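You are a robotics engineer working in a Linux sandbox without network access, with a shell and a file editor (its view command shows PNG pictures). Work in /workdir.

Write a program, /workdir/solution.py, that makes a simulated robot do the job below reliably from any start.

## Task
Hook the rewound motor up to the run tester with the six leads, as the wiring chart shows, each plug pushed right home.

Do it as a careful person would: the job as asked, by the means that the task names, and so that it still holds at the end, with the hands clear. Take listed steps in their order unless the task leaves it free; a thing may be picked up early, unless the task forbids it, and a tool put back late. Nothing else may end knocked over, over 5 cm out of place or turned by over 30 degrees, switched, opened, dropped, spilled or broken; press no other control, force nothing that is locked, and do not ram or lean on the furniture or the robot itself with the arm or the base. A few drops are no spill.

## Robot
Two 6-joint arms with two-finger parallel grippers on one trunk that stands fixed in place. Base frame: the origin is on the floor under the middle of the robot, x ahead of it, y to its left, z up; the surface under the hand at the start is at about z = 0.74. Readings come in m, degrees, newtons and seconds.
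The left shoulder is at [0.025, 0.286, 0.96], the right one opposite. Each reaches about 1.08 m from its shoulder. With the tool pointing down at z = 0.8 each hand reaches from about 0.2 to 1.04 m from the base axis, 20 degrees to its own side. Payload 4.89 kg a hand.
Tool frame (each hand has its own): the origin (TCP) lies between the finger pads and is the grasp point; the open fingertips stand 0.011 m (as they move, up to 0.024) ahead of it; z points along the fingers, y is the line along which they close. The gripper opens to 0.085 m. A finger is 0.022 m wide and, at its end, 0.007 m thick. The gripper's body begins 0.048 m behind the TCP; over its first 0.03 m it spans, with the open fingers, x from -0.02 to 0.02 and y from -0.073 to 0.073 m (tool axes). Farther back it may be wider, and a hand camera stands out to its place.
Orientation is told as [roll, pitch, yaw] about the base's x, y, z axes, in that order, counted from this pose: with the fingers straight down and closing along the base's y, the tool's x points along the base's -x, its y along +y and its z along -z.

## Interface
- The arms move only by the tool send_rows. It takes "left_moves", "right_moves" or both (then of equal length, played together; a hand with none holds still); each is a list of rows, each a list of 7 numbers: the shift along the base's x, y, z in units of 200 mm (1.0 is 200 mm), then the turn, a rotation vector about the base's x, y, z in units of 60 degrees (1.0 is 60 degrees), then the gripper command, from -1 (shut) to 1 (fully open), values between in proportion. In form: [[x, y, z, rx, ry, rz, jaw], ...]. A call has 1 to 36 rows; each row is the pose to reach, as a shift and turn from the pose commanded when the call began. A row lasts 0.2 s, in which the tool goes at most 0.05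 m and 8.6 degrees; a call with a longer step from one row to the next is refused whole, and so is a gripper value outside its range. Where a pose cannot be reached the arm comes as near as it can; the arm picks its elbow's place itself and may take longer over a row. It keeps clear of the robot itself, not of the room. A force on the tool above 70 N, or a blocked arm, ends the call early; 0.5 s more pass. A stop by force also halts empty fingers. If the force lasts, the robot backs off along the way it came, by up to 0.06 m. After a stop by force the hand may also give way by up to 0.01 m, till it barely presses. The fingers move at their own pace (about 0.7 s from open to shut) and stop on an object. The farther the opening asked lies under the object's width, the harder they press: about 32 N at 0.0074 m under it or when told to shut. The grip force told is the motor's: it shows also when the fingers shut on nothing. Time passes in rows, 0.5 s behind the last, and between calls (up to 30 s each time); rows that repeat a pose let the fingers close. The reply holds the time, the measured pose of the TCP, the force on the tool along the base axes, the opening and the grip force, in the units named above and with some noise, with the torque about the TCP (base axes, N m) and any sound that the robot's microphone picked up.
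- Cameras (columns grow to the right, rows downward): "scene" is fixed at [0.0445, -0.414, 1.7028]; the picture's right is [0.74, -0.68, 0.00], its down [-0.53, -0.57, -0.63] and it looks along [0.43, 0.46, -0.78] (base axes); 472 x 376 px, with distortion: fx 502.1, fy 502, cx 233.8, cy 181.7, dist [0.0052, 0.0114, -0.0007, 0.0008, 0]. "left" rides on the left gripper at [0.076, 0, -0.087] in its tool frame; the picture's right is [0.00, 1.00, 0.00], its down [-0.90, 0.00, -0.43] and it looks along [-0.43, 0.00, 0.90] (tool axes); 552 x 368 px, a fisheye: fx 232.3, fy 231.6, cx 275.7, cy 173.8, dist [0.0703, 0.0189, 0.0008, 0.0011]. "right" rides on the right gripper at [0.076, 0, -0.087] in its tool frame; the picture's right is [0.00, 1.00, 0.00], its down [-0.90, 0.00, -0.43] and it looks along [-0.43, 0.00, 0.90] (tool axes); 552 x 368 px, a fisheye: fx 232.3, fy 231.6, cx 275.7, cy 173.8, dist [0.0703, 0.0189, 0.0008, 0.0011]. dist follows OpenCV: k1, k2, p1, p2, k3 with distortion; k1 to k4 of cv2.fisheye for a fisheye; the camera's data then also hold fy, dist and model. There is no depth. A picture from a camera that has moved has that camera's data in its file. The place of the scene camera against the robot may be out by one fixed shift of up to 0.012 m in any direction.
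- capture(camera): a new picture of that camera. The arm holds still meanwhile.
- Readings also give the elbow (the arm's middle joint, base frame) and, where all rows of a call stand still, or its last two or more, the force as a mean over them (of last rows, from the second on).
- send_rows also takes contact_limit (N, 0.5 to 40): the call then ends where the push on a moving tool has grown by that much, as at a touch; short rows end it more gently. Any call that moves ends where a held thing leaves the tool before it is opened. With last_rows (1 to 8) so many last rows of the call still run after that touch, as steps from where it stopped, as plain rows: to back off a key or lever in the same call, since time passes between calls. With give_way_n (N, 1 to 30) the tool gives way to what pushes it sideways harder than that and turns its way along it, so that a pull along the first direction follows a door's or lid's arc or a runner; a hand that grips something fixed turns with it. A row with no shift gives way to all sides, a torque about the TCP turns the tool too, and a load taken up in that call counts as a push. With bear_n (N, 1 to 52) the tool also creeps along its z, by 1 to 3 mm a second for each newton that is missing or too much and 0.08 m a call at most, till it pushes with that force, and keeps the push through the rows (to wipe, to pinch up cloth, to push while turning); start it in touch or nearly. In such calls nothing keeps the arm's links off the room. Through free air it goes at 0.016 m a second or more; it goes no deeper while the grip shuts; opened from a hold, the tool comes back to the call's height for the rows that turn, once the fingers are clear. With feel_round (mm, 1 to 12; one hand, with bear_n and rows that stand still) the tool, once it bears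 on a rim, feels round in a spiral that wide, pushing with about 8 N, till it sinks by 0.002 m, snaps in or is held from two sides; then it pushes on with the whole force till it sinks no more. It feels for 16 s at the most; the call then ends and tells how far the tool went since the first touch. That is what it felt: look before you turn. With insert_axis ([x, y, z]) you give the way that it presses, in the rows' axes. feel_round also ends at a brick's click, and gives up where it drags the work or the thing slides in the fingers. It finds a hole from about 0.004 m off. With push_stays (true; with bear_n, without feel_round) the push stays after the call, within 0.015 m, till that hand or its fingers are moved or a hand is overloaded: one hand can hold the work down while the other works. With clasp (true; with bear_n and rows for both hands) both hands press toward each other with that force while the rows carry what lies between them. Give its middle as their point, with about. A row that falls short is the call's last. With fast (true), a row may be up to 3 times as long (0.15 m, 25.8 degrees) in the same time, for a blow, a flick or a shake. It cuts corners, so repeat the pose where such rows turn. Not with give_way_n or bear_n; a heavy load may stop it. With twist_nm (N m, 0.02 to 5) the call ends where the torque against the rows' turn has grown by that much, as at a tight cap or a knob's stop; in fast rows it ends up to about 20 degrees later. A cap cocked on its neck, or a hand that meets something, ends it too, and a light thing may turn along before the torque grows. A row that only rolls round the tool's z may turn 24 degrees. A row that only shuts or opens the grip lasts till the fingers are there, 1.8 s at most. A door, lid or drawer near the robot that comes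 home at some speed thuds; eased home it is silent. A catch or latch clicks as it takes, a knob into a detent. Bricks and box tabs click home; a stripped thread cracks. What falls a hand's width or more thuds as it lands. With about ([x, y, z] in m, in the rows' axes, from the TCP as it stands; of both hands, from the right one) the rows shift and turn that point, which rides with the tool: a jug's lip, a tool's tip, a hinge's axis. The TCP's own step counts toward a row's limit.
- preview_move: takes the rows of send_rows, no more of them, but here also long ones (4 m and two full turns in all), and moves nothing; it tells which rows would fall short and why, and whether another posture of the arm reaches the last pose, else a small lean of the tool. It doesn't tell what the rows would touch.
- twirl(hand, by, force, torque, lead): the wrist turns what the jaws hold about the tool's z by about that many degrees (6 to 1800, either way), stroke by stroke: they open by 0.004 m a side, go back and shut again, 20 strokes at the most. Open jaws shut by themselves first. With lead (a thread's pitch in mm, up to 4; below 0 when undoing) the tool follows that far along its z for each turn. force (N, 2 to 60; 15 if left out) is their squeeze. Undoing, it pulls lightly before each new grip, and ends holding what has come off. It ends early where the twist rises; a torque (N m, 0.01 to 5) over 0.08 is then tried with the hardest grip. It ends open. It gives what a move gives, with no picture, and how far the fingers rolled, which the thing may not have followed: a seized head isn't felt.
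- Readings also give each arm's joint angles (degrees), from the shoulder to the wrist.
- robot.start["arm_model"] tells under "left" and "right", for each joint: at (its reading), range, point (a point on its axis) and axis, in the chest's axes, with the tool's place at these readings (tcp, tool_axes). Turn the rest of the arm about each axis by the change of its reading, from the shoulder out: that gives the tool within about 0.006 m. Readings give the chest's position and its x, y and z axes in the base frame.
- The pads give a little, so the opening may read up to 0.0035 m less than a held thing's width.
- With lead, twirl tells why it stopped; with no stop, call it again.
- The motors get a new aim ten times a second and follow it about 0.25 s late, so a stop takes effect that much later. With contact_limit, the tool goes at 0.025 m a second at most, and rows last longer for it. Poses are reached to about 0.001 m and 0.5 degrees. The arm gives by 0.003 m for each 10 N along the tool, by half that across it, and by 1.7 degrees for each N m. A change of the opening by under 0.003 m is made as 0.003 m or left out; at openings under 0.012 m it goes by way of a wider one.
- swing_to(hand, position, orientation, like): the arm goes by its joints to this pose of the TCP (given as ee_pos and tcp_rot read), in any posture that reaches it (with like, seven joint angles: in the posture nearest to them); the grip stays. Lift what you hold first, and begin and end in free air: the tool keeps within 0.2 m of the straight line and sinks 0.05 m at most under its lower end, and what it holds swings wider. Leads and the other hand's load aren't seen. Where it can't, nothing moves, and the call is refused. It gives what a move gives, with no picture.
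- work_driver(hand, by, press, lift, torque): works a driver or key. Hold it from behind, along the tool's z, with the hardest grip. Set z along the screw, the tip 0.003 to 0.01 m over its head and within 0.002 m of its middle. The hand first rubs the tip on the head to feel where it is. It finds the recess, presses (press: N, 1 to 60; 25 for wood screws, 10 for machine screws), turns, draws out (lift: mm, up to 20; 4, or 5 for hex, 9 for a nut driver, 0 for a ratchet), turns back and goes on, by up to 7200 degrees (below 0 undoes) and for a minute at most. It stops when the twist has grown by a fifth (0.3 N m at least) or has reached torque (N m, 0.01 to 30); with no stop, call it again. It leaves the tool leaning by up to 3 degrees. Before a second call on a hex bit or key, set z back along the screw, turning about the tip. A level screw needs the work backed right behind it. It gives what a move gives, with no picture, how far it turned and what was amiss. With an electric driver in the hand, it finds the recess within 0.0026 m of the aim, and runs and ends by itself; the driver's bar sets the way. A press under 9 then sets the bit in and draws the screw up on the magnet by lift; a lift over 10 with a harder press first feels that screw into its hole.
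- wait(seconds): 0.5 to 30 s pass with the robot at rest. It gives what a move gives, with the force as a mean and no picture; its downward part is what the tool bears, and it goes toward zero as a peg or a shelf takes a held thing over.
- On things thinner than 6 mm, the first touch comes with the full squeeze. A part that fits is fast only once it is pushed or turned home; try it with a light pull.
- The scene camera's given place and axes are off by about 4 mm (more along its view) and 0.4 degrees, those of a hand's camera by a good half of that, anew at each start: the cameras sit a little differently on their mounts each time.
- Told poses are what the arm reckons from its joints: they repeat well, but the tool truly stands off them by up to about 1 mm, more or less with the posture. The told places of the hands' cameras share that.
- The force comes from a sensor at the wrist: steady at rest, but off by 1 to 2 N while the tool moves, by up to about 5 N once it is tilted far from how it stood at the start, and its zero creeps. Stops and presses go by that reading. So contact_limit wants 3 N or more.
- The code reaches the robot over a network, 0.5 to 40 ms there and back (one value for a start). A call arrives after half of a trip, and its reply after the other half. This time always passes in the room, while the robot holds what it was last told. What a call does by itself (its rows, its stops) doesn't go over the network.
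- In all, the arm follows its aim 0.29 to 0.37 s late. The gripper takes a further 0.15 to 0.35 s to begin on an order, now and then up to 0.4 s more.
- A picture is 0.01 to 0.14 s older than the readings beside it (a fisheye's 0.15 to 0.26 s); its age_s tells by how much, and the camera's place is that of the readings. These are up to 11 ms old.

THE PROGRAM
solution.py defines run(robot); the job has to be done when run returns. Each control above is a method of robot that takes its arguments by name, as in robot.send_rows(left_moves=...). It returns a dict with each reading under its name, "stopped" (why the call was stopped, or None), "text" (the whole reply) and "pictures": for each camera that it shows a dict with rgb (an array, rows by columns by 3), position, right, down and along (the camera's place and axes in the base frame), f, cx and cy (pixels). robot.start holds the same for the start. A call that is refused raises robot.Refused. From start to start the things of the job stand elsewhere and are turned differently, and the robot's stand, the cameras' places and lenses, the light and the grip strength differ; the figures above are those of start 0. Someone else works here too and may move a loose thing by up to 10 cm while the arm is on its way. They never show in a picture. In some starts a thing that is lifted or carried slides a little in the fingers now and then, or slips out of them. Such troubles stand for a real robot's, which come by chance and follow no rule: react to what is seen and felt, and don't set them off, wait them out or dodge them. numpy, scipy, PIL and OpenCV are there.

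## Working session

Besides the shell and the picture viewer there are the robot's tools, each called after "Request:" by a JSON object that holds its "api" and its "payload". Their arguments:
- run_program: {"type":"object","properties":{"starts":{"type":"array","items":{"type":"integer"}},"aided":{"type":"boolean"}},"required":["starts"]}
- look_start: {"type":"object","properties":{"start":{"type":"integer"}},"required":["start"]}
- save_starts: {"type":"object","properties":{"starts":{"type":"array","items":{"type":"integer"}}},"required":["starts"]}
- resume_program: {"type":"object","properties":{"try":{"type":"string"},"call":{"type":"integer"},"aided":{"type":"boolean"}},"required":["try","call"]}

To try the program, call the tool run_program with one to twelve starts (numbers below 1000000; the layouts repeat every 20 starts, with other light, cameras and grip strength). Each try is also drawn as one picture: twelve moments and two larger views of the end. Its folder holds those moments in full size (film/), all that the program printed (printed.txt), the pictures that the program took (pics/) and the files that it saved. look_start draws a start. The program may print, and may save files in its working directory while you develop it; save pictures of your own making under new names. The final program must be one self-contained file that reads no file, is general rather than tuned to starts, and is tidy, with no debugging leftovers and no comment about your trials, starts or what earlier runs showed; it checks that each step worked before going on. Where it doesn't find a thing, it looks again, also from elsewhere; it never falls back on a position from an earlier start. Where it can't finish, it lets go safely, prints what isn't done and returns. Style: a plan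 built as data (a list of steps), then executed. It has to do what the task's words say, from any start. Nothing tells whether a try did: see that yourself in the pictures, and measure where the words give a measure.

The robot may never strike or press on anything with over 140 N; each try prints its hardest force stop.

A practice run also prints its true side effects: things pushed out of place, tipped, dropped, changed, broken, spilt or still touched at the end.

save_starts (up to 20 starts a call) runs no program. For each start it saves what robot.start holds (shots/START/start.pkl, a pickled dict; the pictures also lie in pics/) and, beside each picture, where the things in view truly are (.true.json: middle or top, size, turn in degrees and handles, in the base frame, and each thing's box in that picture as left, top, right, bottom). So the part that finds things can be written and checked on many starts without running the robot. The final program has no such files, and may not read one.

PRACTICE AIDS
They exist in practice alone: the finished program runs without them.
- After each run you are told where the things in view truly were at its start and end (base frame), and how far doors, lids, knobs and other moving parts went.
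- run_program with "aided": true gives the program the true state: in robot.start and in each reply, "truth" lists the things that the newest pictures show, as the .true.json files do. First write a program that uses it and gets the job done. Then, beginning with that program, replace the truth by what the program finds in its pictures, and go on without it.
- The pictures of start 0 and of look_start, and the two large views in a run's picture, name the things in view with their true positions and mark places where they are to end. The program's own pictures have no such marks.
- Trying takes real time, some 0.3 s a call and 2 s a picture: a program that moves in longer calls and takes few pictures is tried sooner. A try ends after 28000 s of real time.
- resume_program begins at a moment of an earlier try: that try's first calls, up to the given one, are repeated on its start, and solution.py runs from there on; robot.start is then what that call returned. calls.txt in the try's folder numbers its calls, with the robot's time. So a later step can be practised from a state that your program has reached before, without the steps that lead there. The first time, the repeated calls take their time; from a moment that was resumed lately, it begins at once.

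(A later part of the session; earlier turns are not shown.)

```bash
cd /workdir; sed -n 261,520p src/60_job.py; cat dev/e10.py; cat dev/build.sh
```

```text
            holds = [Hold(tilt, GRIP_BACK) for tilt in (35, 20, 5, 50)]
            options = [Option(0.2 * rank, hold, 0, hand.arm.inverse(hold.lying(place))[5])
                       for rank, hold in enumerate(holds) if self.room_at(hand, hold.lying(place)) > 0]
            grasp = self.best_grasp(hand, self.loose[lead], options)
            offers += [(grasp.cost, hand, place, options)] if grasp else []
        if not offers:
            return False
        _, hand, place, options = min(offers, key=lambda offer: offer[0])
        grasp = self.close_grasp(hand, lead, options, AWKWARD + 2.4)
        if not grasp:
            return False
        self.pick(hand, lead, grasp)
        self.loose[lead] = []
        goal = hand.hold.lying(place)
        self.carry(hand, self.clearest(hand, self.dips(hand)))
        self.carry(hand, self.clearest(hand, self.routes(hand, shifted(goal, 0.05 * UP), TABLE + 0.12)))
        self.put_down(hand, goal)
        return True

    def cord_grasp(self, lead):
        """A hand and a way for it to take the lead by a bare stretch of its cord."""
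        options = [Option(tilt / 20, Hold(tilt, BODY / 2, widths=(0.001, 0.0135)), 0, 0) for tilt in (4, 20)]
        outlets = [(self.devices["tester"].socket(LEADS[lead].tester), 0.14)] if self.plugged_ends(lead) else []
        tried = [(pose.position, 0.02) for pose in self.failed_grasps]
        for _ in range(5):
            spot = self.bare_cord(lead, outlets + tried)
            if spot is None:
                break
            tried.append((spot, 0.05))
            viewer = self.viewer(spot, 180)
            if viewer:
                flat = self.inspect(viewer, spot, 180)
                cords = [cord._replace(azimuth=cord.azimuth + half) for cord in flat.cords(LEADS[lead].colour)
                         if np.linalg.norm(cord.centre - spot) < 0.06 for half in (0, 180)][:12]
                for hand in (self.worker, self.helper):
                    grasp = self.best_grasp(hand, cords, options, flat, skews=(0, 25, -25, 50, -50))
                    log("cord", hand.side, spot, len(cords), grasp and (round(grasp.cost, 2), grasp.skew, grasp.plug))
                    if grasp and grasp.cost < 7:
                        self.park(self.other(hand))
                        return hand, grasp
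        raise Setback("no part of the lead can be taken")

    def tow(self, lead):
        """Take the lead by its cord and draw it out, so that a plug comes to lie on the open bench."""
        hand, grasp = self.cord_grasp(lead)
        self.pick(hand, lead, grasp)
        self.loose[lead] = []
        place = self.right_spot(lead) if hand is self.worker else self.front_spot(lead)
        if hand is self.worker and not self.plugged_ends(lead):
            roll = hand.joints[5]
            self.lay_out(lead, roll, self.aloft(self.middle() + (-0.17, -0.1, 0.1), roll))
        else:
            way = bearing(place.centre - hand.pose.position)
            rotation = yawed(hand.pose.rotation, np.clip(wrap(way + 180 - hand.hold.azimuth(hand.pose.rotation)), -20, 20))
            line = self.clearest(hand, self.routes(hand, Pose(place.centre + 0.08 * UP, rotation), TABLE + 0.1))
            if self.play({hand: paced([hand.pose, *line], 0.01)}, contact_limit=5)["stopped"]:
                self.move(hand, shifted(hand.pose, -0.03 * heading(way)), step=0.02)
        below = Pose(np.r_[hand.pose.position[:2], grasp.pose.position[2]], hand.pose.rotation)
        if self.room_at(hand, below, cords=True) > 0:
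            self.put_down(hand, below)
        else:
            self.let_go(hand)

    def lay_out(self, lead, roll, goal):
        """Hang the lead from the hand, lay its free end down on the right, and go on to the goal."""
        hand, place = self.worker, self.right_spot(lead)
        way = unit((goal.position - place.centre) * (1, 1, 0))
        self.carry(hand, self.clearest(hand, self.dips(hand)))
        line = self.clearest(hand, self.hoists(place.centre - 0.04 * way + (HANG - PLUG_RADIUS) * UP, roll))
        self.loose[lead] = []
        self.carry(hand, line[:-4])
        self.carry(hand, line[-4:], stretch=36, step=0.025, rest=6)
        self.robot.capture(camera="scene")
        self.carry(hand, self.clearest(hand, self.descents(way, roll, goal)), stretch=36, step=0.03, rest=1)
        self.loose[lead] = [place]

    def resting_pose(self, roll):
        """Where the plug held before the tester could be put down."""
        hand = self.worker
        poses = (hand.hold.lying(Plug(None, hand.tip() + (-out, -0.03, 0), side * np.sign(roll), 1))
                 for out in (0.04, 0.01) for side in (60, 90, 30))
        return max(poses, key=lambda pose: min(self.room_at(hand, pose, shifted(pose, 0.06 * UP)), 0.02))

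    # ------------------------------------------------------------ plugging in

    def brace(self, socket, busy):
        """Hold the tester down with the helping hand."""
        hand, pose = self.helper, self.bracing_pose(socket, busy)
        hand.set_opening(0)
        self.travel({hand: shifted(pose, 0.06 * UP)}, height=TABLE + 0.26, rest=1)
        self.braced = True
        height = self.lower(hand, pose)
        log("brace touch", round(height * 1000, 1))
        if not -0.005 < height < 0.012:
            raise Setback("the tester's top is not where it should be")
        self.play({hand: [hand.pose] * 4}, bear_n=40, push_stays=True, insert_axis=(-UP).tolist())

    def unbrace(self):
        if self.braced:
            self.braced = False
            self.rise(self.helper)
            self.helper.set_opening(NARROW)

    def depth(self, name, socket):
        device = self.devices[name]
        return (self.worker.tip() - device.socket(socket)) @ device.inward

    def press(self, name, socket, force):
        """Push the pin on, a little at a time, until the plug snaps home or the push reaches that force."""
        hand, inward = self.worker, self.devices[name].inward
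        for _ in range(16):
            missing = force - (hand.idle - hand.force) @ inward
            log("   tip", ((hand.tip() - self.devices[name].socket(socket)) @ self.devices[name].axes * 1000).round(1), round(force - missing, 1))
            if self.snapped or missing < 1.5 or self.depth(name, socket) > PIN + 0.004 + 0.0002 * force:
                break
            self.play({hand: [shifted(hand.pose, min(0.0035, GIVE * missing + 0.0004) * inward)]})
        self.play({hand: [hand.measured]})

    def regrip(self, hold):
        """Let go of a plug that sticks in its socket and take it again with that hold."""
        hand = self.worker
        self.set_fingers(hand, 0.018)
        self.move(hand, shifted(hand.pose, hand.pose.rotation @ (hand.hold.tip - hold.tip)), step=0.01, rest=1)
        hand.hold = hold
        self.set_fingers(hand, 0)

    def start_pin(self, name, socket, spin):
        """Feel for the hole and push the pin part of the way in; returns whether it is in the hole."""
        hand, device = self.worker, self.devices[name]
        across = device.face_axes[0]
        self.snapped = False
        self.move(hand, shifted(hand.hold.entering(device, socket, spin, -0.005), self.aim[name] * across), step=0.012, rest=2)
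        hand.idle = hand.force
        self.look(hand)
        reply = self.play({hand: [hand.pose] * 2}, bear_n=10, feel_round=5, insert_axis=device.inward.tolist())
        sank = "sank" in reply["text"]
        if sank:
            self.aim[name] += 0.5 * (np.clip((hand.tip() - device.socket(socket)) @ across, -0.002, 0.002) - self.aim[name])
        if sank or self.depth(name, socket) > 0.007:
            self.press(name, socket, 15)
        return self.snapped or (0.005 if sank else 0.009) < self.depth(name, socket) < PIN + 0.008

    def drive_home(self, name, socket):
        """Push a started plug home from behind its body; failing that, take it by its body again."""
        hand = self.worker
        body, tail = hand.hold, hand.hold.from_behind()
        for _ in range(3):
            self.regrip(tail)
            if hand.holding():
                self.press(name, socket, 48)
                break
            change = 0.004 if hand.opening > tail.widths[0] else -0.004
            tail = Hold(tail.tilt, tail.back + change, tail.lift, tail.widths)
        if not self.snapped:
            self.regrip(body)

    def insert(self, name, socket, spin):
        """Push the held plug home and let go of it, or draw it back out."""
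        hand, device = self.worker, self.devices[name]
        if self.start_pin(name, socket, spin) and not self.snapped:
            self.drive_home(name, socket)
        if not self.snapped:
            self.look(hand)
            self.move(hand, shifted(hand.pose, -0.03 * device.inward), step=0.006)
            raise Setback("the plug did not go home")
        self.plugged.add((name, socket))
        self.let_go(hand)
        self.move(hand, shifted(hand.pose, ENTRIES[name].retreat), step=0.02, rest=1)
        hand.pose = hand.measured
        self.look(hand)

    def take(self, lead, name, socket):
        """Take a loose plug of the lead in a hold that suits the socket, after moving it to a better place if need be."""
        options = self.options(name, socket)
        for _ in range(4):
            found = self.loose[lead] or self.search(lead)
            grasp = self.close_grasp(self.worker, lead, options, AWKWARD)
            if grasp:
                self.pick(self.worker, lead, grasp)
                self.failed_entries[socket, grasp.option.hold.tilt] += 1
                return grasp.option
            if self.loose[lead] or not found:
                log("BRING OUT")
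                if not self.bring_out(lead):
                    log("TOW")
                    self.tow(lead)
                self.troubles[lead] = 0
        raise Setback("no plug of the lead can be taken")

    def plug_tester(self, lead):
        """Push one plug of the lead home in the tester, and leave the other lying handy on the right."""
        hand, socket = self.worker, LEADS[lead].tester
        if ("tester", socket) in self.plugged:
            return
        doubted, self.doubted = self.doubted, False
        if doubted:
            self.check(hand, "tester")
        _, hold, spin, roll = self.take(lead, "tester", socket)

        def at(depth):
            return hold.entering(self.devices["tester"], socket, spin, depth)

        self.lay_out(lead, roll, shifted(at(-STANDOFF), ENTRIES["tester"].approach))
        rest = self.resting_pose(roll)
        hand.way_back = [rest, shifted(rest, 0.05 * UP), hand.pose]
        if not self.correct(hand, "tester") and not doubted:
            self.doubted = True
            raise Setback("the tester is not where it was")
        self.carry(hand, [at(-STANDOFF)], stretch=36, step=0.025)
        self.brace(socket, [at(-STANDOFF), at(PIN)])
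        hand.pose = hand.measured
        self.correct(hand, "tester")
        self.insert("tester", socket, spin)
        self.troubles[lead] = 0
        self.unbrace()

    def plug_motor(self, lead):
        """Take the lead's other plug round to the motor and push it home there."""
        hand, socket = self.worker, LEADS[lead].motor
        if ("motor", socket) in self.plugged:
            return
        if not self.plugged_ends(lead):
            raise Setback("its other end is not in the tester")
        self.check(self.helper, "motor")
        _, hold, spin, _ = self.take(lead, "motor", socket)
        before = hold.entering(self.devices["motor"], socket, spin, -STANDOFF)
        self.carry(hand, self.clearest(hand, self.arches(hand, lead, before)), rest=2)
        hand.pose = hand.measured
        self.insert("motor", socket, spin)

    def recover(self, *leads):
        """After a setback: take the helping hand off the tester, and take any held plug back and put it down."""
        self.troubles.update(leads)
        self.unbrace()
        for hand in self.hands.values():
            if hand.holding():
                self.move(hand, *hand.way_back[:0:-1], shifted(hand.way_back[0], 0.016 * UP), step=0.03)
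            if hand.holding():
                self.put_down(hand, hand.way_back[0])
            elif hand.hold:
                self.let_go(hand)
                self.rise(hand)

    def withdraw(self):
        for hand in self.hands.values():
            self.park(hand)
def run(robot):
    j=Job(Spy(robot));execute(j,PLAN[:NSTEPS]+PLAN[-1:]);j.robot.capture(camera='scene');print(len(j.plugged),'plugged')
#!/bin/sh
cd /workdir; cat src/*.py dev/hooks.py "$@" > solution.py; python -m py_compile solution.py && wc -l solution.py
```

```bash
cd /workdir; cat src/20_view.py | sed -n 1,230p; cat src/30_plugs.py
```

```text
# ---------------------------------------------------------------- pictures

class View:
    """A picture and its camera; mount is the camera's measured error (shift, turn) in its own axes."""

    def __init__(self, picture, mount=np.zeros(6), rgb=None):
        self.picture = picture
        told = Rotation.from_matrix(
            np.column_stack([picture["right"], picture["down"], picture["along"]])).as_matrix()
        self.position = np.asarray(picture["position"]) + told @ mount[:3]
        self.axes = told @ turn(mount[3:])
        self.rgb = white_balanced(picture["rgb"]) if rgb is None else rgb

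    def remounted(self, mount):
        return View(self.picture, mount, self.rgb)

    def project(self, points):
        p, k = self.picture, self.picture["dist"]
        x, y, z = np.moveaxis((points - self.position) @ self.axes, -1, 0)
        radius = np.hypot(x, y) + 1e-9
        angle = np.arctan2(radius, z)
        if p["model"] == "fisheye":
            s = angle ** 2
            bent = angle * (1 + s * (k[0] + s * (k[1] + s * (k[2] + s * k[3]))))
        else:
            flat = np.tan(np.minimum(angle, 1.2))
            bent = flat * (1 + flat ** 2 * (k[0] + flat ** 2 * k[1]))
        return np.stack([p["cx"] + p["f"] * bent * x / radius, p["cy"] + p["fy"] * bent * y / radius], -1)

    def sample(self, points):
        """The colours at a two-dimensional array of points; black outside the picture."""
        pixels = self.project(points).astype(np.float32)
        return np.maximum(cv2.remap(self.rgb, pixels[..., 0], pixels[..., 1], cv2.INTER_CUBIC), 0)


class Grid:
    """A level raster: rows run along x, columns along y."""

    def __init__(self, x_range, y_range, z, step):
        self.xs, self.ys = np.arange(*x_range, step), np.arange(*y_range, step)
        self.z, self.step, self.shape = z, step, (len(self.xs), len(self.ys))

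    def points(self):
        x, y = np.meshgrid(self.xs, self.ys, indexing="ij")
        return np.stack([x, y, np.full_like(x, self.z)], -1)

    def pixel(self, points):
        points = np.asarray(points)
        return np.stack([points[..., 1] - self.ys[0], points[..., 0] - self.xs[0]], -1) / self.step

    def point(self, column, row):
        return np.array([self.xs[0] + row * self.step, self.ys[0] + column * self.step, self.z])

    def read(self, image, points):
        pixels = self.pixel(points).astype(np.float32)
        flat = pixels.reshape(-1, pixels.shape[-2], 2)
        return cv2.remap(image, flat[..., 0], flat[..., 1], cv2.INTER_LINEAR).reshape(pixels.shape[:-1])

    def blur(self, image, width):
        return cv2.GaussianBlur(image, (0, 0), width / self.step)

    def disc(self, diameter):
        size = int(diameter / self.step) | 1
        return cv2.getStructuringElement(cv2.MORPH_ELLIPSE, (size, size))


def white_balanced(rgb):
    """The picture scaled so that its many grey surfaces come out neutral."""
    rgb = rgb.astype(np.float32)
    pixels = rgb[::3, ::3].reshape(-1, 3)
    pixels = pixels[(pixels.min(1) > 70) & (pixels.max(1) < 245)]
    gain = np.ones(3, np.float32)
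    for tolerance in (0.25, 0.14, 0.09):
        scaled = pixels * gain
        grey = pixels[np.ptp(scaled, axis=1) < tolerance * scaled.max(1)]
        if len(grey) > 100:
            gain = np.median(grey.mean(1, keepdims=True) / grey, axis=0).astype(np.float32)
    return rgb * gain


def tints(rgb):
    """How strongly each pixel shows each of the leads' four hues, about 1 for the pure hue."""
    r, g, b = np.moveaxis(rgb, -1, 0)
    top = np.maximum(np.maximum(r, g), b) + 20
    return {"red": (r - g - 1.5 * np.abs(g - b)) / top / 0.45,
            "yellow": (g - b - 0.8 * np.abs(r - g)) / top / 0.42,
            "green": (g - np.maximum(r, b)) / top / 0.32,
            "blue": np.minimum((b - r) / 0.58, (b - g) / 0.36) / top}


# ---------------------------------------------------------------- finding the devices

def search_device(name, views):
    """Likely places of a device, best first, from the pattern of its coloured sockets."""
    model = MODELS[name]
    grid = Grid((0.3, 1.0), (-0.55, 0.6), TABLE + model.height, 0.003)
    points = grid.points()
    maps = {colour: 0 for colour in COLOURS[:4]}
    for view in views:
        for colour, tint in tints(view.sample(points)).items():
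            tint = np.clip(tint, 0, 1)
            spot = grid.blur(tint, 0.004) - grid.blur(tint, 0.013)
            maps[colour] = maps[colour] + cv2.dilate(np.clip(spot, 0, 0.35), grid.disc(0.009))
    found = []
    for yaw in range(-45, 46, 3):
        device, score = Device(name, 0, 0, yaw), 0
        for socket, (_, _, colour) in model.sockets.items():
            if colour != "white":
                shift = np.rint(device.socket(socket)[:2] / grid.step).astype(int)
                score = score + np.sqrt(np.roll(maps[colour], tuple(-shift), (0, 1)))
        row, column = np.unravel_index(np.argmax(score), score.shape)
        found.append((score[row, column], Device(name, *grid.point(column, row)[:2], yaw)))
    best = []
    for _, device in sorted(found, key=lambda f: -f[0]):
        if all(np.linalg.norm(device.origin - other.origin) > 0.02 for other in best):
            best.append(device)
    return best[:3]


def find_disc(view, device, socket, reach):
    """The pixel of a socket's centre, from the round edge of its disc, or None."""
    centre, (u, v) = device.socket(socket), device.face_axes
    sight = view.position - centre
    if -sight @ device.inward < 0.17 * np.linalg.norm(sight):
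        return None
    step, half = 0.0004, int((reach + 0.015) / 0.0004)
    ticks = np.arange(-half, half + 1) * step
    patch = view.sample(centre + ticks[None, :, None] * u + ticks[:, None, None] * v)
    patch = cv2.GaussianBlur(patch, (0, 0), 1.0)
    angles = np.linspace(0, 2 * np.pi, 40, endpoint=False)
    spokes = np.column_stack([np.cos(angles), np.sin(angles)])
    colour = device.model.sockets[socket][2]
    if colour != "white":
        image = np.clip(tints(patch)[colour], 0, 1.3)
    else:
        image = patch.min(-1) / (np.percentile(patch.min(-1), 95) + 1)

    def along_spokes(places, radii):
        at = (places[:, None, None] + radii[None, None, :, None] / step * spokes[None, :, None]).astype(np.float32)
        flat = at.reshape(len(places), -1, 2)
        return cv2.remap(image, flat[..., 0], flat[..., 1], cv2.INTER_LINEAR).reshape(at.shape[:-1])

    offsets = np.arange(-reach, reach + 1e-6, 0.0008) / step
    places = half + np.stack(np.meshgrid(offsets, offsets), -1).reshape(-1, 2)
    faint = colour == "white" and device.name == "tester"
    if faint:
        rings = along_spokes(places, np.array([0.001, 0.006]))
        scores = np.sort(rings[..., 1], axis=1)[:, 8] - rings[..., 0].mean(1)
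    else:
        rings = along_spokes(places, DISC_RADIUS + np.array([-0.002, 0.002]))
        scores = np.minimum(rings[..., 0] - rings[..., 1], 0.5).mean(1)
    place = places[np.argmax(scores)]
    if scores.max() < 0.15:
        return None
    radii = np.arange(0.0005, 0.006, 0.0002) if faint else np.arange(0.0062, 0.012, 0.0002)
    for _ in range(2):
        slope = np.gradient(along_spokes(place[None], radii)[0], axis=1) * (1 if faint else -1)
        weights = np.maximum(slope - 0.5 * slope.max(1, keepdims=True), 0) + 1e-9
        edge = weights @ radii / weights.sum(1)
        sharp = slope.max(1) > 0.25 * np.percentile(slope.max(1), 75)
        if sharp.sum() < 24:
            return None
        terms = np.column_stack([spokes, np.ones(len(spokes))])[sharp]
        fit = least_squares(lambda c: (terms @ c - edge[sharp]) / 0.0003, [0, 0, np.median(edge)], loss="cauchy")
        place = place + fit.x[:2] / step
    if (np.abs(fit.fun) < 2).sum() < 24 or abs(fit.x[2] - (0.0026 if faint else DISC_RADIUS)) > 0.0012:
        return None
    x, y = (place - half) * step
    return view.project(centre + x * u + y * v)


def find_discs(view, device, reach):
    """(view, socket, pixel) for each socket whose disc shows within reach of its expected place."""
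    found = [(view, socket, find_disc(view, device, socket, reach)) for socket in device.model.sockets]
    return [f for f in found if f[2] is not None]


def misfit(device, sightings):
    return np.array([view.project(device.socket(socket)) - pixel for view, socket, pixel in sightings])


def fit_device(device, sightings, stiffness=0.02):
    """The device where the sightings put it, and the number of sightings that agree."""
    if not sightings:
        return device, 0

    def residuals(pose):
        drift = (pose - device.pose) * (1000, 1000, 1) * stiffness
        return np.r_[misfit(Device(device.name, *pose), sightings).ravel(), drift]

    pose = least_squares(residuals, device.pose, x_scale=(0.001, 0.001, 1), loss="soft_l1").x
    pose = least_squares(residuals, pose, x_scale=(0.001, 0.001, 1), loss="cauchy").x
    fitted = Device(device.name, *pose)
    return fitted, int((np.linalg.norm(misfit(fitted, sightings), axis=1) < 3).sum())


def locate_device(name, views):
    """The device as found in these views without any earlier knowledge, or None."""
    fits = [fit_device(guess, [s for view in views for s in find_discs(view, guess, 0.009)])
            for guess in search_device(name, views)]
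    device, agreeing = max(fits, key=lambda fit: fit[1])
    return device if agreeing >= 4 else None


def calibrate(devices, sightings):
    """The cameras' mount errors and the devices' places that fit (side, device name, sighting) best."""
    sides, names = ("left", "right"), list(devices)

    def unpack(values):
        return (dict(zip(sides, values[:12].reshape(2, 6))),
                {name: Device(name, *pose) for name, pose in zip(names, values[12:].reshape(-1, 3))})

    def residuals(values):
        mounts, placed = unpack(values)
        views = {view: view.remounted(mounts[side]) for side, view in {(s[0], s[2][0]) for s in sightings}}
        errors = [views[view].project(placed[name].socket(socket)) - pixel
                  for _, name, (view, socket, pixel) in sightings]
        return np.r_[np.ravel(errors) / 0.6, values[:12] / np.tile([0.002] * 3 + [0.004] * 3, 2)]

    values = np.r_[np.zeros(12), np.ravel([devices[name].pose for name in names])]
    scale = np.r_[np.full(12, 0.001), np.tile([0.001, 0.001, 0.3], len(names))]
    for loss in ("soft_l1", "cauchy"):
        values = least_squares(residuals, values, x_scale=scale, loss=loss, f_scale=1.5).x
    return unpack(values)


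# ---------------------------------------------------------------- finding plugs and cords

# A lying plug: the middle of its body, the way its pin points, and how well it matched.
Plug = namedtuple("Plug", "colour centre azimuth score")


def distinct(plugs, apart):
    """The best of the sightings, each plug once."""
    kept = []
    for plug in sorted(plugs, key=lambda plug: -plug.score):
        offsets = [(plug.centre - other.centre) @ np.array([heading(other.azimuth) / 2, heading(other.azimuth + 90)]).T
                   for other in kept]
        if all(np.linalg.norm(offset) > apart for offset in offsets):
            kept.append(plug)
    return kept


def plug_outline():
    """Sample points round a plug (along and across, from its body's middle), and how far it covers each."""
    along, across = (a.ravel() for a in np.meshgrid(np.arange(-12, 11) * 0.002, np.arange(-8, 9) * 0.00125))
    off_pin = (along < BODY / 2) | (np.abs(across) > 0.003)
    along, across = along[off_pin], across[off_pin]

    def box(back, front, half_width):
        inside = np.minimum(np.minimum(along - back, front - along), half_width - np.abs(across))
        return np.clip(0.5 + inside / 0.0035, 0, 1)

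    return along, across, np.maximum(box(-BODY / 2, BODY / 2, PLUG_RADIUS), box(-1, 0, 0.0035))


ALONG, ACROSS, COVER = plug_outline()
SPINE = (np.abs(ALONG) < 0.011) & (np.abs(ACROSS) < 0.002)
FLANKS = [(np.abs(ALONG) < 0.011) & (np.abs(ACROSS - side) < 0.0005) for side in (-0.00375, 0.00375)]


class Flat:
    """A view laid flat at the height of a lying plug, with a map of each lead colour."""

    def __init__(self, view, centre, half, devices, step=0.001, z=TABLE + PLUG_RADIUS):
        self.view = view
        self.grid = grid = Grid((centre[0] - half, centre[0] + half), (centre[1] - half, centre[1] + half), z, step)
        points = grid.points()
        self.rgb = view.sample(points)
        self.seen = cv2.resize(self.in_sight(points[1::3, 1::3], devices).astype(np.uint8), grid.shape[::-1]) > 0
        white, self.bench = self.whiteness()
        self.maps = {"white": white}
        for colour, tint in tints(self.rgb).items():
            tint = np.clip(tint, 0, 1) * self.seen
            self.maps[colour] = tint - cv2.morphologyEx(grid.blur(tint, 0.001), cv2.MORPH_OPEN, grid.disc(0.035))
        self.busy = (np.max(list(self.maps.values()), axis=0) > 0.45).astype(np.float32)

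    def in_sight(self, points, devices):
        """Which of the points show in the picture, covered neither by the gripper nor by a device."""
        column, row = np.moveaxis(self.view.project(points) - (self.view.picture["cx"], self.view.picture["cy"]), -1, 0)
        sight = points - self.view.position
        seen = ((row > 3 - self.view.picture["cy"]) & (row < 14 + 0.45 * np.maximum(np.abs(column) - 60, 0))
                & (np.hypot(column, row) < 260) & (-sight[..., 2] > 0.58 * np.linalg.norm(sight, axis=-1)))
        for device in devices:
            seen &= ~device.hides(points, self.view.position)
        return seen

    def whiteness(self):
        """How white each place is against the bench round it, and where the bench is."""
        light = self.rgb.min(-1)
        grey = self.seen & (np.ptp(self.rgb, axis=-1) < 0.14 * light)
        if grey.sum() < 100:
            return np.zeros_like(light), grey
        grey &= light > 0.5 * np.median(light[grey])
        share = self.grid.blur(grey.astype(np.float32), 0.012)
        filled = np.where(grey, light, self.grid.blur(light * grey, 0.012) / (share + 1e-9))
        ground = cv2.medianBlur(np.clip(filled, 0, 255).astype(np.uint8), int(0.05 / self.grid.step) | 1) + np.float32(0)
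        span = np.maximum(np.minimum(0.4 * ground, 0.75 * (250 - ground)), 25)
        bench = share > 0.4 * self.grid.blur(self.seen.astype(np.float32), 0.012)
        return np.clip((light - ground) / span, 0, 1.2) * (bench & self.seen), bench

    def match(self, colour, poses):
        """How well a plug at each pose (x, y, azimuth) explains the colour's map, up to 1."""
        x, y, angle = poses[:, :1], poses[:, 1:2], np.radians(poses[:, 2:])
        points = np.stack([x + ALONG * np.cos(angle) - ACROSS * np.sin(angle),
                           y + ALONG * np.sin(angle) + ACROSS * np.cos(angle)], -1)
        values = self.grid.read(self.maps[colour], points)
        flanks = np.minimum(*(values[:, flank].mean(1) for flank in FLANKS))
        stoutness = flanks / np.maximum(values[:, SPINE].mean(1), 0.7)
        values -= values.mean(1, keepdims=True)
        likeness = values @ unit(COVER - COVER.mean()) / np.sqrt((values ** 2).sum(1) + 0.005 * len(COVER))
        return likeness * np.clip(stoutness / 0.7, 0.1, 1)

    def refine(self, colour, pose):
        moves = np.stack(np.meshgrid(*[(-1, 0, 1)] * 3), -1).reshape(-1, 3)
        for size in (2, 2, 1, 1, 1, 0.5, 0.5, 0.25, 0.25):
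            poses = pose + moves * size * (0.001, 0.001, 3)
            scores = self.match(colour, poses)
            pose = poses[np.argmax(scores)]
        return pose, scores.max()

    def cord_behind(self, colour, pose):
        """How plainly a cord leaves the tail of a plug at that pose."""
        tail = np.r_[pose[:2], 0] - heading(pose[2]) * (BODY / 2 + TAIL / 2)
        rays = np.array([tail - np.outer(np.arange(0.008, 0.026, 0.003), heading(pose[2] + bend))
                         for bend in range(-30, 31, 5)])
        return np.minimum(self.grid.read(self.maps[colour], rays), 0.5).mean(1).max() / 0.5

    def plugs(self, colour):
        """The lying plugs of that colour, best first."""
        grid, found = self.grid, []
        solid = grid.blur(self.maps[colour], 0.003)
        peaks = (solid > 0.3) & (solid == cv2.dilate(solid, grid.disc(0.012))) & self.bench
        rows, columns = np.nonzero(peaks)
        shifts = np.arange(-3, 4) * 0.003
        trials = np.stack(np.meshgrid(shifts, shifts, np.arange(0, 360, 15)), -1).reshape(-1, 3)
        for i in np.argsort(-solid[rows, columns])[:24]:
            poses = trials + np.r_[grid.point(columns[i], rows[i])[:2], 0]
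            scores = self.match(colour, poses)
            if scores.max() < 0.5:
                continue
            along_best = np.abs(wrap(poses[:, 2] - poses[np.argmax(scores), 2])) < 90
            for way in (along_best, ~along_best):
                pose, score = self.refine(colour, poses[np.argmax(scores * way)])
                score *= 0.75 + 0.25 * self.cord_behind(colour, pose)
                found.append(Plug(colour, np.r_[pose[:2], grid.z], wrap(pose[2]), float(score)))
        return distinct([plug for plug in found if plug.score > 0.65], 0.01)

    def cords(self, colour):
        """Straight stretches of cord of that colour with free bench on both sides, told as if they were plugs."""
        ridge, found = self.grid.blur(self.maps[colour], 0.001), []
        points = self.grid.points()[(ridge > 0.5) & self.bench][::9]
        for azimuth in range(0, 180, 15) if len(points) else ():
            along = points[:, None] + np.outer(np.arange(-0.012, 0.0121, 0.004), heading(azimuth))
            beside = [self.grid.read(self.busy + ~self.seen, along + side * gap * heading(azimuth + 90))
                      for side in (-1, 1) for gap in (0.007, 0.011, 0.015, 0.019)]
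            scores = self.grid.read(ridge, along).min(1) - 4 * np.mean(beside, axis=(0, 2))
            found += [Plug(colour, point, azimuth, score) for point, score in zip(points, scores) if score > 0.35]
        return distinct(found, 0.012)

    def shows(self, point):
        """Whether the point and the bench close round it are in the view."""
        ring = point + 0.03 * np.array([heading(angle) for angle in range(0, 360, 45)])
        return self.grid.read(self.seen.astype(np.float32), ring).min() > 0.5

    def clutter(self, plug, hold, skew, opening):
        """How much lies where the fingers would come down beside the plug, and their best shift sideways."""
        ahead, across = heading(plug.azimuth + skew), heading(plug.azimuth + skew + 90)
        spot = plug.centre + (BODY / 2 - hold.back) * heading(plug.azimuth)
        reach = opening / 2 + 0.009
        u, v = (a.reshape(-1, 1) for a in np.meshgrid(np.arange(-0.009, 0.0091, 0.0015), np.arange(-reach, reach, 0.001)))
        amounts = []
        for aside in (0, -0.002, 0.002, -0.0033, 0.0033):
            points = spot + u * ahead + (v + aside) * across
            beside = np.abs((points - plug.centre) @ heading(plug.azimuth + 90)) > PLUG_RADIUS + 0.0025
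            amounts.append((self.grid.read(self.busy, points[beside]).sum() / 50 + 20 * abs(aside), aside))
        return min(amounts)
```

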